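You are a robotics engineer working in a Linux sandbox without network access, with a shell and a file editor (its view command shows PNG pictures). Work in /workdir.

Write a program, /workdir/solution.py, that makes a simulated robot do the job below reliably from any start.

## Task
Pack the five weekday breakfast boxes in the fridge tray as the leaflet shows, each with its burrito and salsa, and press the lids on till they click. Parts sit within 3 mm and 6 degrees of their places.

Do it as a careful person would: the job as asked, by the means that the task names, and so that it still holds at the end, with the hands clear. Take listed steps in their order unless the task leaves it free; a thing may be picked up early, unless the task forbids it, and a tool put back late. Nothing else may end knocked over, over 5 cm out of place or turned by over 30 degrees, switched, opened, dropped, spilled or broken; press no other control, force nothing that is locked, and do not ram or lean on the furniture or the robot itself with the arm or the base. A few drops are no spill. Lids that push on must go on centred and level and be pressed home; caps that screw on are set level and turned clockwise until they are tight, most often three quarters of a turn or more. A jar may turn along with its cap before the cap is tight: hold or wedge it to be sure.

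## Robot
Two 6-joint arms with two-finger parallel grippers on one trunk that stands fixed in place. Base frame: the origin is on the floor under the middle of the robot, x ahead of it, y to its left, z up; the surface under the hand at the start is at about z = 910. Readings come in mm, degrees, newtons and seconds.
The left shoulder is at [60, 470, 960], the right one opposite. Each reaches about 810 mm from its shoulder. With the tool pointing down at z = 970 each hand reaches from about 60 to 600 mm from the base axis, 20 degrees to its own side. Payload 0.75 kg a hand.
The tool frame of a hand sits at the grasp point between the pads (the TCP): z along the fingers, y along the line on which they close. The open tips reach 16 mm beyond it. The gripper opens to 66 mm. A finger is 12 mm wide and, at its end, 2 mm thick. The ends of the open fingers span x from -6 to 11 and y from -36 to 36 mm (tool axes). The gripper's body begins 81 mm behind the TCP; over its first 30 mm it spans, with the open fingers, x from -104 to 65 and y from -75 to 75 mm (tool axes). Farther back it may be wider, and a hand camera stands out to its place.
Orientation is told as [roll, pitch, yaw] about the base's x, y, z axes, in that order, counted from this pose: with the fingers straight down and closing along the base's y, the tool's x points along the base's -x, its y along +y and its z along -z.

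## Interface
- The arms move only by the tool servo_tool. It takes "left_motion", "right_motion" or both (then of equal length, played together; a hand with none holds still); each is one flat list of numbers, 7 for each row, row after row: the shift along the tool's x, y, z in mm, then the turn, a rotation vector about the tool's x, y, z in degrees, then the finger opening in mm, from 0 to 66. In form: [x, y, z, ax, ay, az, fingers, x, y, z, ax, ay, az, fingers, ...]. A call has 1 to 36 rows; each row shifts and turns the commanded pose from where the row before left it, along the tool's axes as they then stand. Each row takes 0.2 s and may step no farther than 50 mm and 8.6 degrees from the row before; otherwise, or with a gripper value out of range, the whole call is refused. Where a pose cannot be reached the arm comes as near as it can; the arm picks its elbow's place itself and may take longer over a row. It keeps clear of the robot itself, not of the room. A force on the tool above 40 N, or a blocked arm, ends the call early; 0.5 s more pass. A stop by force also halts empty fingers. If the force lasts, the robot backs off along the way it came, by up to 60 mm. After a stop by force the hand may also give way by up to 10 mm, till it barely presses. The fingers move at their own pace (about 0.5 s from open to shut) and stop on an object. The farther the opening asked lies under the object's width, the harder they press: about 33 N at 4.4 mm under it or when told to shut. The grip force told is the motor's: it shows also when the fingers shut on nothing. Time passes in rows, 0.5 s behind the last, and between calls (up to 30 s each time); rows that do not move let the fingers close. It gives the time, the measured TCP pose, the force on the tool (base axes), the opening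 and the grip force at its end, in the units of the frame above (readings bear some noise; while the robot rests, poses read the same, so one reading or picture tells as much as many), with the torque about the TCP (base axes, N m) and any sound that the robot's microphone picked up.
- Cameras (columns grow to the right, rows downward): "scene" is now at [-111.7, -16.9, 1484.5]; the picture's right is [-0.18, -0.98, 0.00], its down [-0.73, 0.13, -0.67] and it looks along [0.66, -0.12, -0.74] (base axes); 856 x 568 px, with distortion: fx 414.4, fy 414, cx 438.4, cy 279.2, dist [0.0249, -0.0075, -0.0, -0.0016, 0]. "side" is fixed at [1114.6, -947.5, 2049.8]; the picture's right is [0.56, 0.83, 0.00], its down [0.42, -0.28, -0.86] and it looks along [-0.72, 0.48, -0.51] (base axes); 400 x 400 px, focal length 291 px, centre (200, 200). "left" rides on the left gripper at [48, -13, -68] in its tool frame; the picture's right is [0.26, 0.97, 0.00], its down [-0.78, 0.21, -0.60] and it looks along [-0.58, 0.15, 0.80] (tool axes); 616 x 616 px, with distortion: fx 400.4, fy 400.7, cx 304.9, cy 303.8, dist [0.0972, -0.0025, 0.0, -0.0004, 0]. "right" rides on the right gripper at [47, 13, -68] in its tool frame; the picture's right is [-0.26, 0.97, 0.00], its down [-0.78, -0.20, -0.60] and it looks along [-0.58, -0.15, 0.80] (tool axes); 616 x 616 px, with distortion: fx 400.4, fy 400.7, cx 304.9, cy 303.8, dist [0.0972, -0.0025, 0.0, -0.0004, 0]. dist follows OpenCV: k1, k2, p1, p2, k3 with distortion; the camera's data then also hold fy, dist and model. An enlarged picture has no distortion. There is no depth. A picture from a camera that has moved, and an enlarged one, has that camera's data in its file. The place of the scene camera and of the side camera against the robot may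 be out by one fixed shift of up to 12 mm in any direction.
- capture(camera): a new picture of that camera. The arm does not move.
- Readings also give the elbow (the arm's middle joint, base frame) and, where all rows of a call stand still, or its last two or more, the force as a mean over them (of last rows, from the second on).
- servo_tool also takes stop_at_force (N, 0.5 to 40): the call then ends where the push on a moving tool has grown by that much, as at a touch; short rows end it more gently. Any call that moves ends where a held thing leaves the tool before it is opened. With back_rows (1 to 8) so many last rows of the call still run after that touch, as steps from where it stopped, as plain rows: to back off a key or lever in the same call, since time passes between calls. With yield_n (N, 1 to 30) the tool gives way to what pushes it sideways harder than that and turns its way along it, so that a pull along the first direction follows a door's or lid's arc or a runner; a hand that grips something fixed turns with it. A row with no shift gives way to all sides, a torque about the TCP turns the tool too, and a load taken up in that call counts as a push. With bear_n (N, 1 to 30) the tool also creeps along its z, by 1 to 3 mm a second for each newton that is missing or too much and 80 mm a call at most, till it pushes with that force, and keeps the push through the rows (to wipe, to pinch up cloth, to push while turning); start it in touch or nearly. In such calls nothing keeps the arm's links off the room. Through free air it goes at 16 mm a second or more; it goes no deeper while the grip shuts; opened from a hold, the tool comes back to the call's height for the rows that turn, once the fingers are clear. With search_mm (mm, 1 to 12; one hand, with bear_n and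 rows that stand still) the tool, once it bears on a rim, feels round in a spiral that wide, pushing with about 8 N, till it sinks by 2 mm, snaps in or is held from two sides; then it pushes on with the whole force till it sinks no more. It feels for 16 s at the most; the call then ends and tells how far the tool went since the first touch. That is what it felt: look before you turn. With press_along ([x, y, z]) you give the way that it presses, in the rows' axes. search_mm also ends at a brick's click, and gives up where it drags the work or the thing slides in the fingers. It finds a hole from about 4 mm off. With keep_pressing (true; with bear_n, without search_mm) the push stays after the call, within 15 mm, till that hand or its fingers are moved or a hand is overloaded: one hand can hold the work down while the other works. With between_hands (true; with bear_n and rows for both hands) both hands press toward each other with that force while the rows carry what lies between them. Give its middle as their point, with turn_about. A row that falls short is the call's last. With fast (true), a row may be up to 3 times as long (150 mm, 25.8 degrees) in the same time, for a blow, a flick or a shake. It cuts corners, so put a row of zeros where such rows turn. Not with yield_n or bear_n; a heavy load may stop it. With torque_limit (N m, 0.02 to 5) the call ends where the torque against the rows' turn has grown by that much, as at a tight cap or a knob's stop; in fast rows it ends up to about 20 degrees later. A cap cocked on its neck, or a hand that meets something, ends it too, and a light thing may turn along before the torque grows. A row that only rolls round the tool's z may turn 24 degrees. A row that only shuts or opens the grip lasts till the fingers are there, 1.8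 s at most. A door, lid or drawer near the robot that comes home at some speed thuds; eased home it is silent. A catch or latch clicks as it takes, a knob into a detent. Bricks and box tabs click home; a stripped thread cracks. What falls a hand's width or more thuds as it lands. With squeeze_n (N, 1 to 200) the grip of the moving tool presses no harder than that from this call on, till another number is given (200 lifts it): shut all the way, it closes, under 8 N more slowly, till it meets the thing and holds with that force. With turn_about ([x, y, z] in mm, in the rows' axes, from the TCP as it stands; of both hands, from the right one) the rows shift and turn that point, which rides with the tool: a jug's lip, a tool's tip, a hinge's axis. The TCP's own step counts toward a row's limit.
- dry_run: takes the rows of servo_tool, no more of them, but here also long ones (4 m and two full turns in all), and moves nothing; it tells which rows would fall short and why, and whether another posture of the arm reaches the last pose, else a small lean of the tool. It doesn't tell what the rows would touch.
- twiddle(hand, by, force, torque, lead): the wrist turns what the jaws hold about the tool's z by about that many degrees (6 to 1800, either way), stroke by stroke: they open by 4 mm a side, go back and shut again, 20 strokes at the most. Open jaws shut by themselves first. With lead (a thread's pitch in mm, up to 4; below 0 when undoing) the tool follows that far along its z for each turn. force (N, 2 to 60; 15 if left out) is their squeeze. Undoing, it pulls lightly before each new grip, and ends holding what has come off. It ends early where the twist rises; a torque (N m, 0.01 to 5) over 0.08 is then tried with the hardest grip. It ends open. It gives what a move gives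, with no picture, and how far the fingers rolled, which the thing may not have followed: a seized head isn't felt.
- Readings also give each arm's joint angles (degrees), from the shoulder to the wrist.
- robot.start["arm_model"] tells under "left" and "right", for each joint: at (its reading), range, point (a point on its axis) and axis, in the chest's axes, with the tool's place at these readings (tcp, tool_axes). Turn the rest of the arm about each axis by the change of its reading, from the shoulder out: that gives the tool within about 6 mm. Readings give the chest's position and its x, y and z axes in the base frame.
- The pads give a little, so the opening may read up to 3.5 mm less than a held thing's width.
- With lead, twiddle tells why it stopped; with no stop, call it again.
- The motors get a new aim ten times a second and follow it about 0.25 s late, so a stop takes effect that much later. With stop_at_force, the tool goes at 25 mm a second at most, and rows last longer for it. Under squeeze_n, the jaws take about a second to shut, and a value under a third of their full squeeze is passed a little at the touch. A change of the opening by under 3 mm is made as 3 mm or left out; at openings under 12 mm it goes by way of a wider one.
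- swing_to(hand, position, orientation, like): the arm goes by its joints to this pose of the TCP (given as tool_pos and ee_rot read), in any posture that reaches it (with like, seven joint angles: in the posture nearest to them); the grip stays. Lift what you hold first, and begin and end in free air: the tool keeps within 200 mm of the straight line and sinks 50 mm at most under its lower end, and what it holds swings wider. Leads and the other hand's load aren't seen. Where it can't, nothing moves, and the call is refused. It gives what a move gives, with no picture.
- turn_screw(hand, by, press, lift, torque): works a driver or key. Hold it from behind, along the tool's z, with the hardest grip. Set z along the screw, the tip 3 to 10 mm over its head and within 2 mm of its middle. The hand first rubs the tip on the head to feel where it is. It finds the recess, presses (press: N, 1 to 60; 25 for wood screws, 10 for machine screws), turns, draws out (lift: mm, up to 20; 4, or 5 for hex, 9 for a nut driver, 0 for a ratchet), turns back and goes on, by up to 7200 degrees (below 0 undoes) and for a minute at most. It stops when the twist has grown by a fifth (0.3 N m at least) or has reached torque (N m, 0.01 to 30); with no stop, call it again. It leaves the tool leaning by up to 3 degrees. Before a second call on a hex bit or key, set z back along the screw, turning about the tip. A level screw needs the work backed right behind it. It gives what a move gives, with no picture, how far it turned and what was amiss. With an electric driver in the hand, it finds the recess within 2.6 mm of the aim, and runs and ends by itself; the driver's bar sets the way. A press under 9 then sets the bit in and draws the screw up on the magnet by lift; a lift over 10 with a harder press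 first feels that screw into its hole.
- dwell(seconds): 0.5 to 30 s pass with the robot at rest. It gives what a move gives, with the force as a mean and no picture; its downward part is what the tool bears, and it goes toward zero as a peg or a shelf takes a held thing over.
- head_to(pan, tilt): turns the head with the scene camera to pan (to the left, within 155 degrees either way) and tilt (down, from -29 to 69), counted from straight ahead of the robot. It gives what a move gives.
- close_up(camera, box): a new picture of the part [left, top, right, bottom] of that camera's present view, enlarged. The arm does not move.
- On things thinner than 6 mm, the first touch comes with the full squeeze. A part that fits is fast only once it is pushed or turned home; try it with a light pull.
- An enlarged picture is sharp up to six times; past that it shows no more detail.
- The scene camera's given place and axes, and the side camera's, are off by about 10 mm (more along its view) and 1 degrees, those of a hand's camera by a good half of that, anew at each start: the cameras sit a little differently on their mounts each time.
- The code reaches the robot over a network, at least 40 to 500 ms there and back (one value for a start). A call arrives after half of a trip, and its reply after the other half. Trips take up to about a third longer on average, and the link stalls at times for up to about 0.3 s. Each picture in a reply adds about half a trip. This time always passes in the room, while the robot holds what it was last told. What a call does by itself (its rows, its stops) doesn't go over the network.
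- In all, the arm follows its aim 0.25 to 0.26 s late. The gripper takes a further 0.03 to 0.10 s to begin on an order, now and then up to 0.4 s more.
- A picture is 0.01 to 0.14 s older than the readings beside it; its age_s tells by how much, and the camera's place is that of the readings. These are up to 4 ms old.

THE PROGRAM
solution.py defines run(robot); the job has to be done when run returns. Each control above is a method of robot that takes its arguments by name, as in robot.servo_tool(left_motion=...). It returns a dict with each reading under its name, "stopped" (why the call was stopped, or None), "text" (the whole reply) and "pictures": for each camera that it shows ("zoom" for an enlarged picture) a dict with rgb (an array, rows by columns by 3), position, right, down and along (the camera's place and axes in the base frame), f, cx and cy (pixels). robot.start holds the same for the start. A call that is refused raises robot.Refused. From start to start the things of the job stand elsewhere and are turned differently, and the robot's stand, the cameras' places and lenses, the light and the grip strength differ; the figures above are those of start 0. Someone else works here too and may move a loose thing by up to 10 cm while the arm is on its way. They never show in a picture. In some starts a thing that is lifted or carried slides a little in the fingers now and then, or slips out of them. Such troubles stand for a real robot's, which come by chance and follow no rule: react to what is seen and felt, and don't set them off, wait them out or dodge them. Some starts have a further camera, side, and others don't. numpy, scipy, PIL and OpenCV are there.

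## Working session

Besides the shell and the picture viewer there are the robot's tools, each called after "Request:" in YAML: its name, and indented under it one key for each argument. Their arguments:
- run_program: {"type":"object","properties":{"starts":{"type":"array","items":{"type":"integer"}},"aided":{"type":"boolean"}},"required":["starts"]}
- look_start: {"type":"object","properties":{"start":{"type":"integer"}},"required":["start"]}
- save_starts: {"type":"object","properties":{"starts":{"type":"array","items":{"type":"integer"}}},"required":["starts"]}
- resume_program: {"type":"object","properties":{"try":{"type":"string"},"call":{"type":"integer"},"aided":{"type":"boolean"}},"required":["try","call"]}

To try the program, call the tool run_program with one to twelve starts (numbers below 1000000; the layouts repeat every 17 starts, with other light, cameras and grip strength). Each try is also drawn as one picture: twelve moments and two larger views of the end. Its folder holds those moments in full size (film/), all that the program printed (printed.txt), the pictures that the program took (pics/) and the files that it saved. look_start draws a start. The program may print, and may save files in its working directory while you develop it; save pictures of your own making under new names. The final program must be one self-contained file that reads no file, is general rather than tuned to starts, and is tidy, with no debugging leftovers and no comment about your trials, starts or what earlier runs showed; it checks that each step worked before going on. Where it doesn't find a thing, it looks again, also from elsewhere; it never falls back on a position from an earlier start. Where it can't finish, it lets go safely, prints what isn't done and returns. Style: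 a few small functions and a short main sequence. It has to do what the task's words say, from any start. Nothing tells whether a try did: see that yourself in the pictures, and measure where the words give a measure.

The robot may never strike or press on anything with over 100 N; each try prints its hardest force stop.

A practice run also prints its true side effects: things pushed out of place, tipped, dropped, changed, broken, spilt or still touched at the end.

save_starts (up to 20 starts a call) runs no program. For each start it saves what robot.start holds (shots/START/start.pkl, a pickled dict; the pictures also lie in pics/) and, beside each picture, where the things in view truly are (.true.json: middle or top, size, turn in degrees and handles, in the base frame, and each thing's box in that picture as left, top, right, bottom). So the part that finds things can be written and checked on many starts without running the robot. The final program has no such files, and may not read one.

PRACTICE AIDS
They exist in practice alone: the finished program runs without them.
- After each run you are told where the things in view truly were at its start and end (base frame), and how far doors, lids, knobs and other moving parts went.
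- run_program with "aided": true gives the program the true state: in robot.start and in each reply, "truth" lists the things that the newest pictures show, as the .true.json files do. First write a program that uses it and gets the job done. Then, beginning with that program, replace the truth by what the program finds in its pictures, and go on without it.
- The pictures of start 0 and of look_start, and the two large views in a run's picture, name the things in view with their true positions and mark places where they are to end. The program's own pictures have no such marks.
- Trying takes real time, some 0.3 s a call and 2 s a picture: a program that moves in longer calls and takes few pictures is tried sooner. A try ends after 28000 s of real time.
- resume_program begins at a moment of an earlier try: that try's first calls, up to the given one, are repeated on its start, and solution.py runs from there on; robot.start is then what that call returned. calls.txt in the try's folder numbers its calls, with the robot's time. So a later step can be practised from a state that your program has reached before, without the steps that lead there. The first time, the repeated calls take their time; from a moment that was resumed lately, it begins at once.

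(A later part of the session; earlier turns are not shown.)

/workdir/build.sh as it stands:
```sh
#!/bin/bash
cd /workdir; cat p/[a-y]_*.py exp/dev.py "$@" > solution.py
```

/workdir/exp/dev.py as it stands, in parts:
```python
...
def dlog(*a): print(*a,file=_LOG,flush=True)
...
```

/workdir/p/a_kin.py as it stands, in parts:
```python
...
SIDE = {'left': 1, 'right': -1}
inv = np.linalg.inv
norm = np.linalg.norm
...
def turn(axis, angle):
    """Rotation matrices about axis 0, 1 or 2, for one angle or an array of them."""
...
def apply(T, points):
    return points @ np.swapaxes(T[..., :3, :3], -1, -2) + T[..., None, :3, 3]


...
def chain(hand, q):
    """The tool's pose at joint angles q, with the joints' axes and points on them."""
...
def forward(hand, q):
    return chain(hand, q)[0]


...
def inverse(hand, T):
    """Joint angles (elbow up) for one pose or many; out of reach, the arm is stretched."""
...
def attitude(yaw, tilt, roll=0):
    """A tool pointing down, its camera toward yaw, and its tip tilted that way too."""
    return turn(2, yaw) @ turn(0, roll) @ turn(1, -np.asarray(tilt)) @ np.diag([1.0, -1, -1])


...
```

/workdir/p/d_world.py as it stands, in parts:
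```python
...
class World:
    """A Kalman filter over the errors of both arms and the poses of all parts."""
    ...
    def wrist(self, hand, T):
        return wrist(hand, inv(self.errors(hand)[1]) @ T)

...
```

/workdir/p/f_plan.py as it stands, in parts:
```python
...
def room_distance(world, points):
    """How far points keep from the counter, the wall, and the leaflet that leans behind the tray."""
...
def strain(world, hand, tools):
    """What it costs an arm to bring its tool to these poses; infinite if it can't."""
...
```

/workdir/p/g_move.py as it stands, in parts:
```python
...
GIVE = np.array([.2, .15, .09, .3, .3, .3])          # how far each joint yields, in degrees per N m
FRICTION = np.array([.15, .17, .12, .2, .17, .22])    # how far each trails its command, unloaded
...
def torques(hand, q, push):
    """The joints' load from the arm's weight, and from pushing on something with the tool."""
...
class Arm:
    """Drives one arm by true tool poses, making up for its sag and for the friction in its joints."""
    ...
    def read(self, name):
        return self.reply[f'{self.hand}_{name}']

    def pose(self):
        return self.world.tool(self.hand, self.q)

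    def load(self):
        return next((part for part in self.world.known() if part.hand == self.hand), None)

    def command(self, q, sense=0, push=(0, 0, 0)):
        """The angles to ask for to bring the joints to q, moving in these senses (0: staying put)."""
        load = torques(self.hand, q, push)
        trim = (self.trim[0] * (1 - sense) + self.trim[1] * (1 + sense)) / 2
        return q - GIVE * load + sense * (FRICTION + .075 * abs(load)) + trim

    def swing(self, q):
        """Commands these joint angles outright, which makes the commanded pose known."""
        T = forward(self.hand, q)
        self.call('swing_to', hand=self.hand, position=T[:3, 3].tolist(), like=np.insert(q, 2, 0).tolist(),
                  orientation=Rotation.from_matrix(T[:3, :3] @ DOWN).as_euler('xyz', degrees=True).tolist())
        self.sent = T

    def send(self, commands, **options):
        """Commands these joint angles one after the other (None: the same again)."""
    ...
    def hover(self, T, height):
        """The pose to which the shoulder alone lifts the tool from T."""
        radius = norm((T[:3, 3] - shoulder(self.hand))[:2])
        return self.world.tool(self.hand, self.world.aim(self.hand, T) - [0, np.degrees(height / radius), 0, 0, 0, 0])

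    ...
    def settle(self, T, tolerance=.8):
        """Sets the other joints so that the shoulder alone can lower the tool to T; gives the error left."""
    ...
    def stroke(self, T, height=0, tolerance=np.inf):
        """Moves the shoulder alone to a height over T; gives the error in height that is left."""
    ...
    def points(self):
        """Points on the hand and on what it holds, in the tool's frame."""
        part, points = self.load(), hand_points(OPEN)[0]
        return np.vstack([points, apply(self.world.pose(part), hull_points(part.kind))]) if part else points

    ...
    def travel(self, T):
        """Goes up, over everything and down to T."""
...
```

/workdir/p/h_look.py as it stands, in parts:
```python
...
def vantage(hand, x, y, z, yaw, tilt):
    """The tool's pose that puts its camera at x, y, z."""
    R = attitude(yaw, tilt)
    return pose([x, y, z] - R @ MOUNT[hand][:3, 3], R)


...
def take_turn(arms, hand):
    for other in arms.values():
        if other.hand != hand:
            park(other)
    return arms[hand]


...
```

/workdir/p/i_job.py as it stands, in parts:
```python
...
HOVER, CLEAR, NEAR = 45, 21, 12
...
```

```bash
cd /workdir && grep -A16 PICK runs/022_start4/log.txt | cut -c1-200; cat > exp/moves.py <<'E'
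exec(open('/workdir/exp/base.py').read())
def moves(run):
    out=[]
    with open(f'/workdir/runs/{run}/moves.pkl','rb') as f:
        while True:
            try: out.append(pickle.load(f))
            except EOFError: return out
if __name__=='__main__':
    for d in moves(sys.argv[1]):
        if int(sys.argv[2])<=d['n']<=int(sys.argv[3]) and d['c'][-1] is not None:
            print(d['n'],len(d['c']),'cmd',d['c'][-2],d['c'][-1],'dq',d['q']-d['q0'],'q-c',d['q']-d['c'][-1],d['F'])
E
python3 exp/moves.py 022_start4 23 42
```

```text
PICK 22 clear lid (649,-445,910,100) R45/41
  look 25 r t=88 clid:0.99/71
   settle 26 0.8 n 1 d=600
   settle 28 0.5 n 1 d=600
   stroke 31 0 -1.8 n 3 [ 3.   1.2 -0.   2.9  1.3 -0.1] F [12.5, 3.3, 0.6]
   settle 33 0.6 n 1 d=600
   stroke 36 0 6.5 n 3 [ 3.4  1.5  0.   3.5  1.3 -0. ] F [-6.6, -1.3, -1.3]
   settle 39 0.7 n 2 d=600
   stroke 42 0 12.9 n 3 [ 3.7  2.   0.   3.6  2.1 -0.2] F [-10.2, -2.9, -0.9]
TROUBLE in pick the fingers did not get down at the clear lid
  grey tray 550.0 -87.6 910.2 -1.3  None
  red box ?  None
  orange box ?  None
  yellow box ?  None
  green box ?  None
  blue box ?  None
  red burrito 354.3 -15.3 910.0 1.2  None
24 53 cmd [ 12.57  50.55  29.57 -37.63  91.68 -89.84] [ 12.41  51.5   29.17 -37.86  91.87 -90.04] dq [  19.16   31.58  -37.34  -75.54   45.43 -225.8 ] q-c [ 0.08  1.85 -0.42  0.37  0.12 -0.31] [-7.7, -2.6, -2.4]
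26 4 cmd [ 12.5   51.74  28.43 -38.8   91.96 -90.29] [ 12.5   51.74  28.43 -38.59  91.96 -90.29] dq [ 0.01  1.07 -1.9  -0.93  0.87 -0.32] q-c [-0.01  2.69 -1.58  0.17  0.89 -0.38] [10.3, 2.2, 1.1]
27 7 cmd [ 12.51  56.24  26.54 -38.61  92.84 -90.62] [ 12.51  55.26  26.54 -38.61  92.84 -90.62] dq [ 0.01  3.93 -1.3  -0.07  0.5  -0.38] q-c [-0.01  3.09 -0.99  0.12  0.51 -0.43] [7.6, 2.6, -0.3]
28 4 cmd [ 12.53  56.71  28.48 -38.68  92.04 -90.22] [ 12.53  56.71  28.04 -38.68  92.23 -90.45] dq [-0.    0.11  1.36  0.03 -0.32  0.26] q-c [-0.02  1.75 -1.14  0.22  0.79 -0.34] [-11.1, -2.4, -1.9]
29 4 cmd [ 12.53  58.29  26.71 -38.65  92.9  -90.65] [ 12.53  57.3   26.71 -38.65  92.9  -90.65] dq [-0.01  1.39 -0.56  0.07  0.03 -0.08] q-c [-0.03  2.55 -0.36  0.26  0.15 -0.21] [12.2, 2.3, -0.2]
30 4 cmd [ 12.52  56.57  26.16 -38.58  92.93 -90.73] [ 12.52  57.46  26.16 -38.58  92.93 -90.73] dq [ 0.   -0.67 -1.9   0.09  0.8  -0.62] q-c [-0.02  1.73 -1.71  0.28  0.92 -0.75] [-3.9, -0.5, 0.1]
31 5 cmd [ 12.52  59.27  24.26 -38.48  93.72 -91.34] [ 12.52  58.38  24.26 -38.48  93.72 -91.34] dq [ 0.01  1.57 -0.8  -0.17  0.1  -0.27] q-c [-0.    2.37 -0.61  0.02  0.23 -0.41] [12.5, 3.3, 0.6]
32 7 cmd [ 12.53  55.89  23.46 -38.66  93.81 -91.61] [ 12.53  56.67  23.46 -38.66  93.81 -91.61] dq [-0.02 -2.2   0.1  -0.   -0.19 -0.02] q-c [-0.03  1.88  0.29  0.19 -0.05 -0.16] [-2.7, -1.1, -2.2]
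33 4 cmd [ 12.52  56.71  28.7  -38.66  91.88 -90.05] [ 12.52  56.71  28.15 -38.66  92.19 -90.37] dq [ 0.    0.02  3.2   0.12 -0.71  0.62] q-c [-0.01  1.85 -1.2   0.31  0.86 -0.79] [-8.7, -2.7, -1.7]
34 4 cmd [ 12.52  57.84  26.88 -38.54  92.81 -90.9 ] [ 12.52  57.05  26.88 -38.54  92.81 -90.9 ] dq [-0.    0.58 -0.8   0.05  0.06 -0.39] q-c [-0.02  2.1  -0.73  0.24  0.3  -0.65] [3.2, 1.3, 0.8]
35 4 cmd [ 12.52  58.09  26.08 -38.48  92.87 -91.29] [ 12.52  57.37  26.08 -38.48  92.87 -91.29] dq [-0.    0.5  -0.4   0.01 -0.06  0.1 ] q-c [-0.02  2.28 -0.33  0.19  0.18 -0.16] [1.7, 0.6, -1.9]
36 4 cmd [ 12.51  56.85  25.68 -38.48  92.8  -91.19] [ 12.51  57.48  25.68 -38.48  92.8  -91.19] dq [ 0.01 -0.2  -1.2  -0.02  0.3  -0.5 ] q-c [-0.01  1.97 -1.13  0.17  0.55 -0.76] [-6.6, -1.3, -1.3]
37 6 cmd [ 12.52  55.43  24.48 -38.5   93.09 -91.69] [ 12.52  56.04  24.48 -38.5   93.09 -91.69] dq [-0.01 -0.7  -3.3   0.04  1.2  -0.8 ] q-c [-0.03  2.71 -3.23  0.23  1.46 -1.06] [5.2, 1.0, 1.2]
38 4 cmd [ 12.51  56.76  29.07 -38.8   91.74 -89.79] [ 12.51  56.76  28.39 -38.59  92.17 -90.23] dq [ 0.11 -1.22  8.3  -0.31 -2.7   2.85] q-c [ 0.09  0.77  1.16  0.01 -0.32  0.33] [-10.1, -2.3, -1.6]
39 4 cmd [ 12.62  55.55  29.36 -39.08  91.1  -89.77] [ 12.62  55.55  29.36 -38.93  91.42 -89.77] dq [-0.    0.13 -1.2  -0.21  0.22 -0.46] q-c [-0.02  2.11 -1.01  0.14  0.65 -0.6 ] [-7.1, -1.7, -2.6]
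40 4 cmd [ 12.62  56.93  28.16 -38.93  91.82 -90.23] [ 12.62  56.31  28.16 -38.93  91.82 -90.23] dq [ 0.    0.99 -2.4   0.03  1.   -0.7 ] q-c [-0.01  2.34 -2.21  0.17  1.25 -0.84] [-10.7, -2.4, -1.7]
41 5 cmd [ 12.62  57.95  25.76 -38.91  92.83 -90.92] [ 12.62  57.42  25.76 -38.91  92.83 -90.92] dq [-0.01  1.22 -1.04 -0.    0.25 -0.04] q-c [-0.03  2.45 -0.85  0.14  0.49 -0.18] [12.0, 3.1, 0.9]
42 4 cmd [ 12.61  58.29  24.72 -38.9   93.07 -90.96] [ 12.61  57.85  24.72 -38.9   93.07 -90.96] dq [ 0.02 -0.2  -1.91  0.15  0.79 -0.68] q-c [ 0.    1.82 -1.72  0.29  1.04 -0.81] [-10.2, -2.9, -0.9]
```

```bash
cd /workdir && cat > exp/e10.py <<'E'
def run(robot):
    world=World(); arms={h:Arm(robot,world,h) for h in SIDE}; rng=np.random.default_rng(int(abs(robot.start['right_tool_pos'][0])*10))
    for arm in arms.values():
        T=vantage(arm.hand,380,SIDE[arm.hand]*440,1230,SIDE[arm.hand]*30,25); arm.swing(inverse(arm.hand,T))
    for rows in ([0,0,10,0,0,0,66],[0,0,600,0,0,0,66],[400,0,0,0,0,0,66]):
        r=robot.dry_run(right_motion=rows); dlog(r['text'],list(r))
    for k in range(3):
        arm=take_turn(arms,['right','left','right'][k]); s=SIDE[arm.hand]; arm.swing(arm.command(arm.q)); dlog('SWING',_N[0])
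        for i in range(11):
            while True:
                T=pose([rng.uniform(330,780),s*rng.uniform(-50,520),1000],attitude(rng.uniform(-180,180),rng.uniform(10,50)))
                d=norm(world.wrist(arm.hand,T))
                if strain(world,arm.hand,T)<np.inf and d>(590 if i%2 else 400) and room_distance(world,apply(T,arm.points())).min()>30: break
            try:
                arm.travel(arm.hover(T,HOVER)); arm.settle(T,1.5); arm.stroke(T,21); arm.settle(T,1); arm.stroke(T,0,1.2); arm.stroke(T,HOVER)
            except Trouble as e: dlog('TROUBLE',e)
    print(round(_tm.time()-_T0))
E
./build.sh exp/e10.py
```

```text
(no output)
```

Request:
run_program:
  starts: [4,19]

```text
start 4: the program ran to its end; ended at 633 s after 232 calls; force stops 0; side effects: none; picture: runs/023_start4/film.png
truly, at the start (base frame, mm): fridge tray middle [546.0, -74.0, 918.0], turned -90.0 degrees; breakfast box middle [423.0, 277.0, 926.0], turned 176.0 degrees; red-taped burrito middle [352.0, 153.0, 931.0], turned -88.0 degrees; salsa cup middle [321.0, -211.0, 930.0], turned -90.0 degrees; breakfast box middle [641.0, 298.0, 926.0], turned 176.0 degrees; green-taped burrito middle [339.0, -153.0, 931.0], turned -90.0 degrees; salsa cup middle [402.0, -214.0, 930.0], turned -90.0 degrees; breakfast box middle [783.0, 203.0, 926.0], turned 82.0 degrees; red-taped burrito middle [349.0, -6.0, 931.0], turned -87.0 degrees; salsa cup middle [401.0, -279.0, 930.0], turned -157.0 degrees; breakfast box middle [329.0, 309.0, 926.0], turned 174.0 degrees; green-taped burrito middle [349.0, 64.0, 931.0], turned -98.0 degrees; salsa cup middle [323.0, -319.0, 930.0], turned -121.0 degrees; breakfast box middle [524.0, 285.0, 926.0], turned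 -5.0 degrees; red-taped burrito middle [372.0, -75.0, 931.0], turned -90.0 degrees; salsa cup middle [403.0, -354.0, 930.0], turned -78.0 degrees
truly, at the end (base frame, mm): fridge tray middle [546.0, -74.0, 918.0], turned -90.0 degrees; breakfast box middle [423.0, 277.0, 926.0], turned 176.0 degrees; red-taped burrito middle [352.0, 153.0, 931.0], turned -88.0 degrees; salsa cup middle [321.0, -211.0, 930.0], turned -90.0 degrees; breakfast box middle [641.0, 298.0, 926.0], turned 176.0 degrees; green-taped burrito middle [370.0, -156.0, 931.0], turned -90.0 degrees; salsa cup middle [402.0, -214.0, 930.0], turned -90.0 degrees; breakfast box middle [783.0, 203.0, 926.0], turned 82.0 degrees; red-taped burrito middle [349.0, -6.0, 931.0], turned -87.0 degrees; salsa cup middle [401.0, -279.0, 930.0], turned -157.0 degrees; breakfast box middle [329.0, 309.0, 926.0], turned 174.0 degrees; green-taped burrito middle [349.0, 64.0, 931.0], turned -98.0 degrees; salsa cup middle [323.0, -319.0, 930.0], turned -121.0 degrees; breakfast box middle [524.0, 285.0, 926.0], turned -5.0 degrees; red-taped burrito middle [372.0, -75.0, 931.0], turned -90.0 degrees; salsa cup middle [403.0, -354.0, 930.0], turned -78.0 degrees
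584

start 19: the program ran to its end; ended at 620 s after 203 calls; force stops 0; side effects: none; picture: runs/023_start19/film.png
truly, at the start (base frame, mm): fridge tray middle [548.0, -85.0, 918.0], turned -89.0 degrees; breakfast box middle [421.0, 309.0, 926.0], turned -174.0 degrees; red-taped burrito middle [354.0, 160.0, 931.0], turned -95.0 degrees; salsa cup middle [328.0, -209.0, 930.0], turned -80.0 degrees; breakfast box middle [632.0, 254.0, 926.0], turned 167.0 degrees; green-taped burrito middle [359.0, -137.0, 931.0], turned -79.0 degrees; salsa cup middle [399.0, -208.0, 930.0], turned -88.0 degrees; breakfast box middle [784.0, 241.0, 926.0], turned -58.0 degrees; red-taped burrito middle [367.0, 6.0, 931.0], turned -95.0 degrees; salsa cup middle [402.0, -342.0, 930.0], turned -81.0 degrees; breakfast box middle [317.0, 350.0, 926.0], turned -169.0 degrees; green-taped burrito middle [349.0, 74.0, 931.0], turned -97.0 degrees; salsa cup middle [311.0, -346.0, 930.0], turned -92.0 degrees; breakfast box middle [516.0, 279.0, 926.0], turned -177.0 degrees; red-taped burrito middle [346.0, -66.0, 931.0], turned -90.0 degrees; salsa cup middle [306.0, -277.0, 930.0], turned -168.0 degrees
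truly, at the end (base frame, mm): fridge tray middle [548.0, -85.0, 918.0], turned -89.0 degrees; breakfast box middle [421.0, 309.0, 926.0], turned -174.0 degrees; red-taped burrito middle [354.0, 160.0, 931.0], turned -95.0 degrees; salsa cup middle [328.0, -209.0, 930.0], turned -80.0 degrees; breakfast box middle [632.0, 254.0, 926.0], turned 167.0 degrees; green-taped burrito middle [359.0, -137.0, 931.0], turned -79.0 degrees; breakfast box middle [784.0, 241.0, 926.0], turned -58.0 degrees; red-taped burrito middle [367.0, 6.0, 931.0], turned -95.0 degrees; salsa cup middle [402.0, -342.0, 930.0], turned -81.0 degrees; breakfast box middle [317.0, 350.0, 926.0], turned -169.0 degrees; green-taped burrito middle [349.0, 74.0, 931.0], turned -97.0 degrees; salsa cup middle [311.0, -346.0, 930.0], turned -92.0 degrees; breakfast box middle [516.0, 279.0, 926.0], turned -177.0 degrees; red-taped burrito middle [346.0, -66.0, 931.0], turned -90.0 degrees; salsa cup middle [306.0, -277.0, 930.0], turned -168.0 degrees; box lid middle [345.0, -476.0, 924.0], turned -8.0 degrees
568
```

```bash
cd /workdir && head -30 runs/023_start4/log.txt | cut -c1-600; grep -c . runs/023_start*/log.txt;  grep -E "TROUBLE|SWING|!" runs/023_start*/log.txt | cut -c1-200
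```

```text
every row is in reach ['stopped', 'text', 'every row is in reach', 'pictures']
every row is in reach ['stopped', 'text', 'every row is in reach', 'pictures']
right hand would fall short: row 1 (row 1: the arm is stretched; short by 194.0 mm and 0.0 degrees; no clear posture reaches the last pose from here) ['stopped', 'text', 'right hand would fall short', 'pictures']
SWING 3
   settle 6 0.4 n 1 d=467
   settle 8 0.5 n 1 d=467
   stroke 11 0 0.3 n 3 [-0.1 -1.   0.  -0.4 -0.4  0.3] F [1.4, 0.6, 0.6]
   settle 15 1.0 n 2 d=592
   settle 18 0.4 n 2 d=592
   stroke 21 0 3.9 n 3 [ 1.8  2.2  0.   1.7  2.3 -0.1] F [-0.2, -0.4, -0.3]
   settle 24 0.3 n 0 d=510
   settle 25 1.0 n 0 d=510
   stroke 26 0 0.9 n 1 [-1.3 -1.   0.  -1.3 -1.1  0.2] F [-0.8, -0.6, -1.8]
   settle 29 0.7 n 1 d=595
   settle 34 0.9 n 4 d=595
   stroke 35 0 -0.2 n 1 [ 1.5  1.8 -0.   1.5  1.9 -0. ] F [-1.0, -0.5, -1.5]
   settle 37 0.8 n 0 d=532
   settle 39 0.8 n 1 d=532
   stroke 41 0 -0.4 n 2 [ 0.3  1.1 -0.   0.4  0.9 -0.2] F [2.8, 5.2, 1.4]
   settle 44 0.4 n 0 d=597
   settle 45 0.5 n 0 d=597
   stroke 47 0 1.3 n 2 [-0.2  0.1  0.  -0.2  0.  -0. ] F [6.0, -2.5, 1.7]
   settle 50 0.7 n 0 d=521
   settle 51 0.9 n 0 d=521
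   stroke 53 0 -0.4 n 2 [ 0.8 -0.5 -0.   0.9 -0.8 -0.3] F [-0.7, -0.1, -0.8]
   settle 55 0.4 n 0 d=596
   settle 56 0.3 n 0 d=596
   stroke 59 0 -4.3 n 3 [-0.   0.8 -0.   0.   0.8 -0.3] F [8.2, 9.1, 2.0]
   settle 62 0.6 n 0 d=477
   settle 63 0.5 n 0 d=477
runs/023_start19/log.txt:105
runs/023_start4/log.txt:105
runs/023_start19/log.txt:SWING 3
runs/023_start19/log.txt:SWING 65
runs/023_start19/log.txt:SWING 135
runs/023_start4/log.txt:SWING 3
runs/023_start4/log.txt:SWING 77
runs/023_start4/log.txt:SWING 144
```

```bash
cd /workdir && cat > /tmp/a.py <<'E'
__name__='x'; exec(open('exp/moves.py').read())
for run in ('023_start4','023_start19'):
  M=moves(run); print(run)
  for d in M:
    h=d['hand']; q=d['q']; c=d['c']; D=norm(wrist(h,forward(h,q)))
    if D<590 or d['n']>80: continue
    L=torques(h,q,(0,0,0)); band=FRICTION+.075*abs(L); e=q-c[-1]-GIVE*L
    print(d['n'],len(c),'d=%.0f'%D,'edge',np.round(c[-2]-c[-1],1),'dq',np.round((q-d['q0']).clip(-9,9),1),'e',np.round(e,1),'band',np.round(band[1:3],2))
E
python3 /tmp/a.py
```

```text
023_start4
15 4 d=591 edge [ 0.   0.  -0.6  0.2  0.3  0. ] dq [ 0.  -0.2 -1.2  0.2  0.6 -0.2] e [ 0.  -0.2  0.8  0.  -0.4 -0.2] band [0.87 0.44]
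16 9 d=591 edge [0.  0.9 0.  0.  0.  0. ] dq [-0.   3.7 -0.1  0.   0.3 -0.2] e [-0.  -0.1  0.1  0.   0.  -0.2] band [0.89 0.44]
17 4 d=592 edge [ 0.   0.   0.  -0.2 -0.4  0.2] dq [ 0.  -0.1 -0.8 -0.2 -0.1  0.9] e [ 0.  -0.1 -0.5 -0.1  0.   0.3] band [0.89 0.44]
18 4 d=593 edge [0.  0.  0.  0.  0.5 0. ] dq [ 0.  -0.1 -0.8  0.   0.9 -0.1] e [-0.  -0.1 -0.5 -0.   0.4 -0. ] band [0.89 0.44]
19 8 d=593 edge [0.  0.9 0.  0.  0.  0. ] dq [ 0.1  3.5  0.  -0.  -0.1 -0.1] e [ 0.1  0.2  0.3 -0.1 -0.1 -0. ] band [0.91 0.44]
20 4 d=594 edge [ 0.  -0.9  0.   0.   0.   0. ] dq [-0.  -0.1 -1.2  0.1  0.6  0.2] e [-0.   0.2 -0.9  0.1  0.6  0.3] band [0.91 0.44]
21 4 d=595 edge [0.  0.9 0.  0.  0.  0. ] dq [-0.   0.6 -0.8 -0.   0.3  0.2] e [-0.   0.2 -0.6 -0.1  0.3  0.3] band [0.91 0.44]
22 9 d=595 edge [ 0.  -0.9  0.   0.   0.   0. ] dq [ 0.  -4.1 -0.5  0.   0.1 -0.2] e [ 0.   0.1 -0.3 -0.   0.1 -0.1] band [0.89 0.44]
28 14 d=596 edge [-0.2  0.9 -0.5 -0.2  0.3  0.2] dq [-9.   9.  -9.  -4.1  9.   9. ] e [ 0.1  0.  -0.7 -0.1  0.4 -0.1] band [0.87 0.43]
29 4 d=597 edge [ 0.   0.   0.  -0.2  0.2  0. ] dq [ 0.  -0.2 -1.1 -0.5  0.9 -0.3] e [ 0.  -0.2 -1.  -0.2  0.6 -0.3] band [0.87 0.42]
30 9 d=599 edge [0.  0.9 0.  0.  0.  0. ] dq [ 0.   4.8 -2.4  0.   0.8 -0.4] e [ 0.   1.  -2.3 -0.   0.9 -0.4] band [0.9  0.42]
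31 4 d=596 edge [ 0.   0.   0.5  0.1 -0.1  0.2] dq [-0.   0.3  3.1  0.2 -1.5  0.6] e [-0.   0.3 -1.3 -0.   0.6 -0.3] band [0.9  0.43]
32 4 d=597 edge [ 0.   0.   0.6  0.  -0.2  0. ] dq [-0.   0.3 -0.5  0.1  0.3 -0.1] e [ 0.   0.4 -1.9  0.1  1.2 -0.2] band [0.9  0.43]
33 4 d=595 edge [ 0.   0.   0.7 -0.1 -0.3  0. ] dq [-0.   0.2  1.1 -0.2 -1.  -0.2] e [ 0.   0.2 -0.8 -0.1  0.2 -0.2] band [0.9  0.43]
34 4 d=596 edge [0.  0.  0.  0.  0.3 0.3] dq [ 0.  -0.2 -0.7  0.1  1.   0.5] e [ 0.  -0.2 -1.  -0.   0.7 -0. ] band [0.9  0.43]
35 4 d=597 edge [0.  0.9 0.  0.  0.  0. ] dq [-0.   1.  -1.1  0.   0.3 -0.1] e [ 0.   0.6 -1.4 -0.1  0.8 -0.2] band [0.9  0.43]
36 11 d=597 edge [ 0.  -0.8  0.   0.   0.   0. ] dq [-0.  -4.8 -0.1 -0.  -0.4 -0.1] e [-0.   0.2 -0.4 -0.1  0.  -0.1] band [0.88 0.43]
44 47 d=597 edge [-0.2  1.  -0.6 -0.2 -0.3  0.2] dq [-9.  9. -9.  9. -9.  9.] e [ 0.   0.3 -0.3 -0.2  0.1 -0. ] band [0.93 0.45]
45 6 d=596 edge [0. 1. 0. 0. 0. 0.] dq [ 0.   1.9  0.3  0.   0.  -0. ] e [ 0.  -0.1  0.1  0.   0.2 -0.1] band [0.93 0.45]
46 6 d=597 edge [0. 1. 0. 0. 0. 0.] dq [-0.   1.6 -0.4 -0.1  0.3  0.3] e [-0.  -0.3 -0.6 -0.1  0.4  0.3] band [0.94 0.45]
47 4 d=597 edge [0.  1.1 0.  0.  0.  0. ] dq [ 0.   0.4  0.1  0.  -0.1 -0.1] e [ 0.  -0.3  0.  -0.   0.  -0.1] band [0.94 0.45]
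48 9 d=597 edge [ 0.  -1.1  0.   0.   0.   0. ] dq [-0.  -4.1 -0.6 -0.   0.4 -0. ] e [-0.  -0.  -0.7 -0.1  0.5 -0. ] band [0.92 0.45]
55 25 d=597 edge [ 0.2  1.  -0.6  0.2  0.2 -0.2] dq [ 9.  9. -9.  9. -9. -9.] e [-0.1  0.1 -0.5  0.2  0.3 -0.1] band [0.94 0.47]
56 7 d=596 edge [0. 1. 0. 0. 0. 0.] dq [-0.   2.3  0.2  0.  -0.1 -0. ] e [-0.   0.1  0.1  0.1 -0.  -0.1] band [0.95 0.47]
57 6 d=596 edge [0. 1. 0. 0. 0. 0.] dq [-0.1  1.7  0.   0.1 -0.2 -0. ] e [-0.1  0.2 -0.1  0.1 -0.1 -0.1] band [0.96 0.47]
58 4 d=596 edge [ 0.  -0.9  0.   0.   0.   0. ] dq [ 0.  -0.4  0.   0.1 -0.1 -0.1] e [-0.  -0.2 -0.1  0.1 -0.  -0.1] band [0.96 0.47]
59 4 d=597 edge [0.  0.9 0.  0.  0.  0. ] dq [-0.   0.7 -0.3  0.2  0.3 -0.1] e [-0.   0.4 -0.3  0.3  0.4 -0.1] band [0.96 0.47]
60 9 d=597 edge [ 0.  -0.8  0.   0.   0.   0. ] dq [ 0.  -4.7  0.2  0.1 -0.1  0.1] e [-0.  -0.5  0.1  0.2 -0.   0. ] band [0.94 0.47]
66 12 d=591 edge [ 0.2  0.8 -0.4  0.2  0.2  0.2] dq [ 9.  9. -9.  9.  9. -9.] e [-0.  -0.5  0.7 -0.  -0.3 -0.4] band [0.88 0.42]
67 7 d=590 edge [0.  0.9 0.  0.  0.  0. ] dq [ 0.   2.8  0.2 -0.1 -0.2  0.1] e [ 0.   0.1  0.2 -0.1 -0.2  0. ] band [0.89 0.42]
68 7 d=590 edge [0.  0.9 0.  0.  0.  0. ] dq [-0.   2.2  0.2  0.  -0.2  0. ] e [-0.   0.   0.2  0.  -0.2 -0. ] band [0.9  0.42]
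69 4 d=591 edge [ 0.  -0.9  0.   0.   0.   0. ] dq [ 0.  -0.1 -0.3 -0.   0.2  0.2] e [-0.   0.1 -0.3 -0.   0.2  0.1] band [0.9  0.42]
70 11 d=591 edge [ 0.  -0.9  0.   0.   0.   0. ] dq [-0.  -4.8 -0.5 -0.1  0.3  0.3] e [-0.   0.2 -0.5 -0.1  0.3  0.3] band [0.88 0.42]
023_start19
9 51 d=594 edge [-0.2  0.9 -0.4 -0.2 -0.2  0.2] dq [-9.  9. -9.  9.  9.  9.] e [-0.   0.3 -0.7  0.   0.2  0.2] band [0.89 0.44]
10 7 d=594 edge [0.  0.9 0.  0.  0.  0. ] dq [ 0.   2.2 -0.1 -0.1 -0.   0.1] e [-0.  -0.3 -0.1 -0.  -0.   0.1] band [0.9  0.44]
11 4 d=593 edge [0.  0.  0.  0.  0.2 0. ] dq [ 0.  -0.   0.2  0.  -0.1 -0. ] e [-0.   0.   0.2  0.  -0.4  0. ] band [0.9  0.44]
12 4 d=594 edge [0.  0.  0.  0.  0.3 0. ] dq [ 0.   0.  -0.6 -0.   0.9  0. ] e [-0.   0.  -0.6 -0.   0.5  0.1] band [0.9  0.44]
13 7 d=594 edge [0.  0.9 0.  0.  0.  0. ] dq [-0.   2.2  0.1 -0.  -0.1 -0. ] e [-0.  -0.4  0.1  0.  -0.1  0. ] band [0.91 0.44]
14 4 d=594 edge [0. 1. 0. 0. 0. 0.] dq [ 0.   0.6 -0.3 -0.   0.3  0. ] e [ 0.   0.2 -0.4 -0.   0.3  0.1] band [0.91 0.44]
15 10 d=594 edge [ 0.  -0.9  0.   0.   0.   0. ] dq [-0.  -4.4  0.   0.  -0.1  0.3] e [-0.   0.2 -0.   0.  -0.1  0.3] band [0.89 0.44]
22 23 d=595 edge [-0.2  0.9 -0.4  0.2  0.2  0.2] dq [-9.   9.  -9.  -1.8  9.   9. ] e [-0.1  0.3 -0.8  0.3  0.6 -0.1] band [0.88 0.42]
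23 7 d=594 edge [0.  0.9 0.  0.  0.  0. ] dq [ 0.1  2.2  0.3  0.  -0.1  0. ] e [ 0.  -0.4  0.3  0.1 -0.2 -0. ] band [0.89 0.42]
24 7 d=594 edge [0.  0.9 0.  0.  0.  0. ] dq [ 0.   2.2  0.2  0.1  0.1 -0.1] e [-0.  -0.4  0.2  0.2  0.  -0.1] band [0.9  0.42]
25 4 d=594 edge [0. 1. 0. 0. 0. 0.] dq [-0.  -0.   0.5  0.2 -0.1  0.1] e [-0.  -0.4  0.4  0.3 -0.2  0.1] band [0.9  0.42]
26 11 d=593 edge [ 0. -1.  0.  0.  0.  0.] dq [-0.  -5.2  0.2  0.1 -0.1  0.1] e [-0.1 -0.3  0.1  0.2 -0.1  0.1] band [0.88 0.42]
33 25 d=595 edge [ 0.2  0.9 -0.4 -0.2  0.2 -0.2] dq [ 9.  9. -9. -9.  9. -9.] e [-0.   0.4 -0.8 -0.   0.4 -0.1] band [0.86 0.42]
34 7 d=594 edge [0.  0.9 0.  0.  0.  0. ] dq [ 0.   2.9  0.1  0.  -0.1 -0. ] e [ 0.   0.2  0.   0.1 -0.1 -0. ] band [0.88 0.42]
35 7 d=595 edge [0.  0.9 0.  0.  0.  0. ] dq [-0.   2.3 -0.1 -0.   0.1 -0. ] e [-0.   0.1 -0.1  0.   0.1 -0. ] band [0.89 0.42]
36 11 d=595 edge [ 0.  -0.9  0.   0.   0.   0. ] dq [-0.  -5.3 -0.1  0.  -0.1  0. ] e [-0.   0.  -0.2  0.1 -0.   0. ] band [0.86 0.42]
42 16 d=591 edge [-0.2  0.9 -0.4  0.2  0.2 -0.2] dq [-9.  9. -9.  9. -9. -9.] e [-0.  -0.3  0.7 -0.  -0.4  0.3] band [0.92 0.46]
43 6 d=591 edge [0. 1. 0. 0. 0. 0.] dq [ 0.   1.8  0.1  0.3  0.  -0.2] e [-0.  -0.3  0.2  0.3  0.  -0.1] band [0.93 0.46]
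44 4 d=590 edge [ 0.   0.   0.  -0.2 -0.3  0. ] dq [ 0.  -0.   0.6 -0.4 -0.8  0.3] e [-0.  -0.1  0.6 -0.1 -0.6  0.3] band [0.93 0.46]
53 26 d=592 edge [ 0.2  1.  -0.4 -0.2 -0.2  0.2] dq [ 9.  9. -9.  9. -9.  9.] e [-0.  -0.   0.4 -0.2 -0.4 -0.3] band [0.92 0.45]
54 6 d=592 edge [0. 1. 0. 0. 0. 0.] dq [-0.   1.9 -0.2 -0.1  0.2  0.1] e [-0.  -0.1 -0.1 -0.1  0.1  0. ] band [0.92 0.45]
55 7 d=591 edge [0. 1. 0. 0. 0. 0.] dq [ 0.   1.9  0.4 -0.1 -0.1 -0.3] e [ 0.  -0.3  0.4 -0.1 -0.2 -0.3] band [0.93 0.45]
56 10 d=591 edge [ 0. -1.  0.  0.  0.  0.] dq [-0.  -4.4  0.  -0.1 -0.  -0.2] e [-0.  -0.2  0.1 -0.1 -0.1 -0.2] band [0.91 0.45]
72 16 d=596 edge [-0.2  0.9 -0.4 -0.2  0.2 -0.2] dq [-9.  9. -9. -9.  9.  9.] e [ 0.  -0.2  0.4 -0.  -0.1  0.1] band [0.89 0.43]
73 7 d=596 edge [0.  0.9 0.  0.  0.  0. ] dq [-0.   2.   0.4  0.  -0.3 -0. ] e [-0.  -0.5  0.5  0.  -0.3  0. ] band [0.9  0.43]
74 7 d=596 edge [0.  0.9 0.  0.  0.  0. ] dq [ 0.   2.3 -0.1  0.1  0.1 -0.3] e [ 0.  -0.1 -0.   0.1  0.1 -0.3] band [0.92 0.43]
75 4 d=596 edge [0. 1. 0. 0. 0. 0.] dq [-0.   0.1 -0.1  0.  -0.  -0. ] e [-0.  -0.1  0.   0.  -0.1  0. ] band [0.92 0.43]
76 10 d=595 edge [ 0. -1.  0.  0.  0.  0.] dq [-0.  -5.   0.6  0.2 -0.4  0.1] e [-0.  -0.4  0.7  0.2 -0.4  0.1] band [0.89 0.43]
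```

```bash
cd /workdir && cat > /tmp/a.py <<'E'
__name__='x'; exec(open('exp/moves.py').read())
def jac(h,q):
    T,ax,pts=chain(h,q); o=np.array([450,200*SIDE[h],1000.])
    return np.vstack([np.radians(np.cross(ax,o-pts)).T,ax.T])   # world twist about o per degree
def rows(M):
    out=[]
    for d in M:
        h=d['hand']; c=[x for x in d['c']]
        if c[0] is None: continue
        lo=hi=None; p=d['q0'].copy(); last=np.zeros(6)
        for x in c:
            L=torques(h,x,(0,0,0)); band=FRICTION+.075*abs(L); n=np.clip(p,x+GIVE*L-band,x+GIVE*L+band); p=n
        sense=np.sign(np.round(c[-2]-c[-1],1)); dq=d['q']-d['q0']
        L=torques(h,d['q'],(0,0,0)); band=FRICTION+.075*abs(L)
        s=np.where(sense!=0,sense,np.sign(dq))
        e=d['q']-(c[-2]+GIVE*L-band*s); ok=(abs(dq)>.2)
        e2=d['q']-(c[-1]+GIVE*L+band*s)   # pulled back by the easing
        e=np.where(e*s>abs(c[-2]-c[-1])+band*0+band*1.0,e2,e) if 0 else e
        out.append((d['n'],h,d['q'],e,ok,s,sense!=0))
    return out
for run,cuts in (('023_start4',[3,77,144,999]),('023_start19',[3,65,135,999]),('022_start4',[0,999])):
    R=rows(moves(run))
    for a,b in zip(cuts,cuts[1:]):
        S=[r for r in R if a<r[0]<=b]; h=max(SIDE,key=lambda h:sum(r[1]==h for r in S)); S=[r for r in S if r[1]==h]
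        A=[];y=[];J=[];W=[]
        for n,_,q,e,ok,s,cm in S:
            Ji=inv(jac(h,q)); 
            for j in np.flatnonzero(ok):
                A.append(np.r_[Ji[j],np.eye(6)[j],np.eye(6)[j]*s[j]]); y.append(e[j]); J.append(j); W.append(1/np.hypot(.15,.25*norm(Ji[j,:3])))
        A,y,J,W=map(np.array,(A,y,J,W))
        for name,pr in (('none',np.r_[[1e-3]*6,[.15]*12]),('B',np.r_[[1.5]*3,[.3]*3,[.15]*12])):
            x=np.linalg.solve(A.T*W**2@A+np.diag(pr**-2.),A.T*W**2@y); r=y-A@x
            print(run,a,name,len(y),np.array([r[J==j].std() for j in range(6)]),x[:6] if name=='B' else '',x[6:] if name=='B' else '')
E
python3 /tmp/a.py
```

```text
023_start4 3 none 202 [0.14 0.47 1.   0.2  0.49 0.27]  
023_start4 3 B 202 [0.12 0.47 0.91 0.19 0.45 0.22] [ 1.38  0.62 -1.07 -0.02 -0.14 -0.01] [-0.02 -0.35  0.12  0.03  0.1  -0.14  0.    0.08  0.18  0.19  0.12  0.23]
023_start4 77 none 173 [0.13 0.35 1.01 0.16 0.46 0.45]  
023_start4 77 B 173 [0.11 0.34 0.97 0.16 0.44 0.42] [-0.68  0.81  0.88  0.02  0.03 -0.05] [-0.01  0.06  0.08  0.02 -0.1  -0.03 -0.02 -0.13  0.34  0.13  0.22  0.17]
023_start4 144 none 276 [0.1  1.26 2.76 0.17 1.56 0.42]  
023_start4 144 B 276 [ 0.1  10.36 19.42  1.24 10.66  2.35] [ 1.61 -0.3  -0.94 -0.21 -0.12  0.16] [-0.06 -0.18 -0.11  0.16  0.29  0.15  0.06  0.3   0.34  0.24  0.09  0.3 ]
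023_start19 3 none 144 [0.09 0.2  0.47 0.17 0.33 0.25]  
023_start19 3 B 144 [0.1  0.19 0.33 0.18 0.26 0.22] [-0.25 -1.24 -0.   -0.2  -0.04  0.14] [-0.04  0.1  -0.12  0.22 -0.09  0.15 -0.02 -0.02  0.38  0.12  0.22  0.13]
023_start19 65 none 187 [0.06 0.46 0.89 0.15 0.41 0.22]  
023_start19 65 B 187 [0.07 0.39 0.75 0.12 0.35 0.27] [-0.62  0.4   1.17  0.14  0.16  0.05] [-0.01 -0.08  0.19  0.03 -0.25  0.09 -0.06  0.07  0.51  0.13  0.34  0.18]
023_start19 135 none 154 [0.06 0.26 0.67 0.15 0.34 0.25]  
023_start19 135 B 154 [0.06 0.17 0.34 0.12 0.26 0.22] [-0.81  0.46  0.68  0.23  0.   -0.07] [ 0.05  0.12 -0.16 -0.08  0.07 -0.02  0.   -0.07  0.17  0.1   0.2   0.29]
022_start4 0 none 111 [0.15 0.62 0.93 0.15 0.54 0.33]  
022_start4 0 B 111 [0.11 0.59 0.62 0.13 0.3  0.2 ] [ 0.98  0.81  1.7   0.24 -0.08 -0.01] [ 0.01 -0.1   0.11 -0.1  -0.02 -0.11  0.02  0.29  0.16  0.1   0.08  0.14]
```

```bash
cd /workdir && cat > /tmp/a.py <<'E'
__name__='x'; exec(open('exp/moves.py').read())
for run in ('022_start4','023_start4','023_start19'):
  M=moves(run); groups=[]
  for d in M:
    if len(d['c'])>11 and abs(d['q']-d['q0']).max()>9: groups.append([])
    groups[-1].append(d)
  for g in groups:
    h=g[0]['hand']; q=g[0]['q']; D=norm(wrist(h,forward(h,q)))
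    if D<586 or len(g)<3: continue
    E=np.array([d['q']-d['c'][-1]-GIVE*torques(h,d['q'],(0,0,0)) for d in g])
    print(run[-3:],g[0]['n'],h[0],'d=%.0f'%D,np.round(q).astype(int),'e3',np.round(E[:,2],1))
E
python3 /tmp/a.py
```

```text
rt4 24 r d=599 [ 12  53  29 -37  92 -90] e3 [-0.8 -2.  -1.4 -1.5 -0.7 -2.1 -1.  -0.1 -1.6 -1.1 -0.7 -1.5 -3.6  0.8 -1.4 -2.6 -1.2 -2.1]
rt4 28 r d=596 [ 35  40  32 -16 107 -74] e3 [-0.7 -1.  -2.3 -1.3 -1.9 -0.8 -1.  -1.4 -0.4 -0.  -0.1 -0.2  0.  -0.1 -0.3]
rt4 44 r d=597 [-13  46  31  38  87 108] e3 [-0.3  0.1 -0.6  0.  -0.7]
rt4 55 r d=597 [  47   44   31   -8   68 -166] e3 [-0.5  0.1 -0.1 -0.1 -0.3  0.1]
rt4 66 r d=591 [ 26  42  37  39 108  77] e3 [ 0.7  0.2  0.2 -0.3 -0.5]
rt4 84 l d=590 [ 10  37  38   6 116  19] e3 [ 1.1  1.2 -0.3 -0.1  0.   0.5]
rt4 95 l d=593 [ -2  46  35  40  69 118] e3 [ 1.5 -0.2  0.1  0.8 -0.3]
rt4 106 l d=597 [  55   48   31  -45   78 -110] e3 [1.2 1.1 0.5 0.8 0.2]
rt4 117 l d=602 [  0  49  25  41 105  90] e3 [-0.4 -0.4  1.   0.4  0.6 -3.6]
rt4 133 l d=594 [ 18  42  35  32 103  87] e3 [-0.5 -1.   0.2 -1.3 -0.6]
rt4 151 r d=600 [ 38  49  27  25  68 141] e3 [-0.2 -1.6 -0.2  0.3  1.2 -1.3  0.6]
rt4 164 r d=594 [ 13  43  34 -35 120 -63] e3 [-0.6 -1.3 -1.9 -0.5 -0.4 -0.6 -0.7]
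rt4 177 r d=595 [ 16  42  34 -29  98 -95] e3 [-1.  -1.8 -1.  -1.1 -0.7 -1.4]
rt4 189 r d=599 [ 14  42  29   5  95 152] e3 [-3.2 -2.4 -4.2 -3.5 -2.7 -4.5 -3.5 -3.7 -3.9 -2.5 -3.6 -0.6 -2.2 -3.2 -3.2 -5.2]
rt4 212 r d=601 [ 29  43  26  10 110  66] e3 [ -1.5  -2.5  -4.8  -6.3  -6.2  -2.1  -5.7 -11.3  -1.1   8.2]
rt4 223 r d=596 [  11   41   32  -12   91 -132] e3 [ 1.1  0.3  0.6  0.9  0.4 -0.2  0.6]
t19 9 r d=594 [ 23  40  35  21  93 111] e3 [-0.7 -0.1  0.2 -0.6  0.1 -0.4 -0. ]
t19 22 r d=595 [ 18  43  34 -35 111 -75] e3 [-0.8  0.3  0.2  0.4  0.1]
t19 33 r d=595 [ 18  40  34  -6 117 -22] e3 [-0.8  0.  -0.1 -0.2]
t19 42 r d=591 [  37   42   37  -22   73 -137] e3 [0.7 0.2 0.6 0.8 0.6 0.3 0.4]
t19 53 r d=592 [ 36  44  36  42  87 102] e3 [ 0.4 -0.1  0.4  0.1]
t19 72 l d=596 [ 35  43  32 -33 102 -89] e3 [ 0.4  0.5 -0.   0.   0.7]
t19 85 l d=599 [ 24  45  29  20  82 136] e3 [-0.1  0.   0.4  0.6  1.3  0.5]
t19 98 l d=593 [ -8  41  35  26  96 101] e3 [-0.6  0.6  0.2 -0.2]
t19 107 l d=595 [  46   44   33  -28   77 -127] e3 [-0.1 -0.6 -0.5  0.8  0.4 -0.3]
t19 114 l d=602 [ 13  45  24  13 107  92] e3 [-1.5 -1.7 -1.9 -1.2 -1.4 -1.3]
t19 120 l d=600 [ 48  42  27  12 107  84] e3 [-1.1 -0.2 -0.4 -0.3 -1.3 -3.1 -1.6 -1.8]
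t19 142 r d=599 [ 59  45  29 -32 120 -64] e3 [-0.6  0.2 -0.  -0.5 -0.1]
t19 153 r d=591 [ 11  39  36   6  82 162] e3 [-0.2  0.2  0.1  0.3  0.1 -0.1  0.4]
t19 168 r d=596 [ 23  41  32 -16 102 -92] e3 [0.5 0.7 1.3 0.2]
t19 178 r d=589 [  4  40  38  23  80 127] e3 [0.8 0.8 0.5 0.7 0.6]
t19 187 r d=600 [  7  43  27  14 112  63] e3 [1.6 1.2 1.3 0.7 0.4 1.2 1.2 0.5]
```

```bash
cd /workdir && cat > exp/e11.py <<'E'
import re
def probe(arm,tag):
    S=arm.sent; out=[]; w=wrist(arm.hand,S); az=np.degrees(np.arctan2(w[1],w[0]))
    for da,el,r in [(0,0,900),(35,0,900),(-35,0,900),(0,30,900),(0,-15,900),(25,25,700),(-25,25,700),(0,10,660),(20,-10,1500),(-20,20,1500)]:
        target=turn(2,az+da)@turn(1,-el)@[r,0,0]; d=(target-w)@S[:3,:3]
        t=arm.robot.dry_run(**{arm.hand+'_motion':[*d,0,0,0,66]})['text']; m=re.search(r'short by ([\d.]+) mm and ([\d.]+)',t)
        out.append((d,float(m[1]) if m else np.nan,float(m[2]) if m else np.nan,r))
    dlog(tag,_N[0],np.array([o[1]-(o[3]-605.9) for o in out]),np.array([o[2] for o in out]))
    with open('probe.pkl','ab') as f: _pk.dump((tag,S,out),f)
def run(robot):
    world=World(); arm=Arm(robot,world,'right'); rng=np.random.default_rng(3); s=-1
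    T=vantage(arm.hand,380,SIDE[arm.hand]*440,1230,SIDE[arm.hand]*30,25); arm.swing(inverse(arm.hand,T)); probe(arm,'swing')
    arm.send([None]); probe(arm,'still')
    for i in range(4):
        while True:
            T=pose([rng.uniform(330,780),s*rng.uniform(-50,520),1000],attitude(rng.uniform(-180,180),rng.uniform(10,50)))
            d=norm(world.wrist(arm.hand,T))
            if strain(world,arm.hand,T)<np.inf and d>(596 if i%2 else 400) and room_distance(world,apply(T,arm.points())).min()>30: break
        arm.travel(arm.hover(T,HOVER)); probe(arm,'travel'); arm.settle(T,.5); arm.stroke(T,21); probe(arm,'stroke'); arm.stroke(T,0,1.2); arm.stroke(T,HOVER); probe(arm,'up')
E
./build.sh exp/e11.py
```

```text
(no output)
```

Request:
run_program:
  starts: [4]
  aided: true

```text
start 4: the program ran to its end; ended at 121 s after 175 calls; force stops 0; side effects: none; picture: runs/024_start4/film.png
truly, at the start (base frame, mm): fridge tray middle [546.0, -74.0, 918.0], turned -90.0 degrees; breakfast box middle [423.0, 277.0, 926.0], turned 176.0 degrees; red-taped burrito middle [352.0, 153.0, 931.0], turned -88.0 degrees; salsa cup middle [321.0, -211.0, 930.0], turned -90.0 degrees; breakfast box middle [641.0, 298.0, 926.0], turned 176.0 degrees; green-taped burrito middle [339.0, -153.0, 931.0], turned -90.0 degrees; salsa cup middle [402.0, -214.0, 930.0], turned -90.0 degrees; breakfast box middle [783.0, 203.0, 926.0], turned 82.0 degrees; red-taped burrito middle [349.0, -6.0, 931.0], turned -87.0 degrees; salsa cup middle [401.0, -279.0, 930.0], turned -157.0 degrees; breakfast box middle [329.0, 309.0, 926.0], turned 174.0 degrees; green-taped burrito middle [349.0, 64.0, 931.0], turned -98.0 degrees; salsa cup middle [323.0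, -319.0, 930.0], turned -121.0 degrees; breakfast box middle [524.0, 285.0, 926.0], turned -5.0 degrees; red-taped burrito middle [372.0, -75.0, 931.0], turned -90.0 degrees; salsa cup middle [403.0, -354.0, 930.0], turned -78.0 degrees
truly, at the end (base frame, mm): fridge tray middle [546.0, -74.0, 918.0], turned -90.0 degrees; breakfast box middle [423.0, 277.0, 926.0], turned 176.0 degrees; red-taped burrito middle [352.0, 153.0, 931.0], turned -88.0 degrees; salsa cup middle [321.0, -211.0, 930.0], turned -90.0 degrees; breakfast box middle [641.0, 298.0, 926.0], turned 176.0 degrees; green-taped burrito middle [339.0, -153.0, 931.0], turned -90.0 degrees; salsa cup middle [402.0, -214.0, 930.0], turned -90.0 degrees; breakfast box middle [783.0, 203.0, 926.0], turned 82.0 degrees; red-taped burrito middle [349.0, -6.0, 931.0], turned -87.0 degrees; salsa cup middle [401.0, -279.0, 930.0], turned -157.0 degrees; breakfast box middle [329.0, 309.0, 926.0], turned 174.0 degrees; green-taped burrito middle [349.0, 64.0, 931.0], turned -98.0 degrees; salsa cup middle [323.0, -319.0, 930.0], turned -121.0 degrees; breakfast box middle [524.0, 285.0, 926.0], turned -5.0 degrees; red-taped burrito middle [372.0, -75.0, 931.0], turned -90.0 degrees; salsa cup middle [403.0, -354.0, 930.0], turned -78.0 degrees
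```

```bash
cd /workdir && cat runs/024_start4/log.txt | cut -c1-200
```

```text
swing 1 [ 76.9  76.9  78.9  35.9  79.9  30.9  30.9  19.9 127.9  70.9] [0. 0. 0. 0. 0. 0. 0. 0. 0. 0.]
still 2 [ 76.9  76.9  78.9  35.9  79.9  30.9  30.9  19.9 127.9  70.9] [0. 0. 0. 0. 0. 0. 0. 0. 0. 0.]
travel 4 [ 64.9  98.9  94.9  -1.1  98.9  31.9  27.9  21.9 121.9  32.9] [0. 0. 0. 0. 0. 0. 0. 0. 0. 0.]
   settle 5 0.5 n 1 d=490
stroke 6 [ 56.9  95.9  91.9  -1.1  95.9  30.9  26.9  17.9 110.9  29.9] [0. 0. 0. 0. 0. 0. 0. 0. 0. 0.]
   stroke 8 0 -0.2 n 2 [-0.6 -0.4 -0.  -0.7 -0.1  0.4] F [-0.8, -0.1, -2.3]
up 9 [ 64.9  97.9  94.9  -1.1  98.9  31.9  27.9  20.9 121.9  32.9] [0. 0. 0. 0. 0. 0. 0. 0. 0. 0.]
travel 11 [138.9 261.9 258.9   4.9 248.9 132.9 133.9  95.9 209.9  52.9] [0. 0. 0. 0. 0. 0. 0. 0. 0. 0.]
   settle 13 0.6 n 2 d=598
stroke 14 [118.9 247.9 249.9   7.9 235.9 132.9 133.9  78.9 192.9  49.9] [0. 0. 0. 0. 0. 0. 0. 0. 0. 0.]
   stroke 17 0 -3.8 n 3 [-2.4  0.  -0.  -2.2 -0.2 -0.1] F [11.2, 0.9, 2.6]
up 18 [135.9 247.9 248.9   2.9 238.9 121.9 129.9  85.9 205.9  52.9] [0. 0. 0. 0. 0. 0. 0. 0. 0. 0.]
travel 20 [140.9 210.9 215.9  -1.1 213.9  99.9  98.9  69.9 208.9  52.9] [0. 0. 0. 0. 0. 0. 0. 0. 0. 0.]
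   settle 23 0.3 n 3 d=584
stroke 24 [122.9 206.9 207.9  -0.1 201.9  95.9  96.9  63.9 192.9  48.9] [0. 0. 0. 0. 0. 0. 0. 0. 0. 0.]
   stroke 25 0 -1.0 n 1 [-1.2 -2.6 -0.  -1.2 -2.6 -0.1] F [1.9, 3.2, 0.4]
up 26 [137.9 205.9 208.9  -0.1 208.9  95.9  95.9  70.9 205.9  53.9] [0. 0. 0. 0. 0. 0. 0. 0. 0. 0.]
travel 28 [140.9 261.9 261.9   2.9 257.9 139.9 138.9  96.9 211.9  53.9] [0. 0. 0. 0. 0. 0. 0. 0. 0. 0.]
   settle 30 0.3 n 2 d=599
stroke 31 [120.9 250.9 250.9   7.9 241.9 134.9 133.9  80.9 194.9  50.9] [0. 0. 0. 0. 0. 0. 0. 0. 0. 0.]
   stroke 34 0 2.3 n 3 [-1.6 -2.8  0.  -1.7 -2.7  0.4] F [0.6, 1.7, 0.1]
up 35 [139.9 258.9 257.9   1.9 250.9 133.9 132.9  89.9 211.9  52.9] [0. 0. 0. 0. 0. 0. 0. 0. 0. 0.]
```

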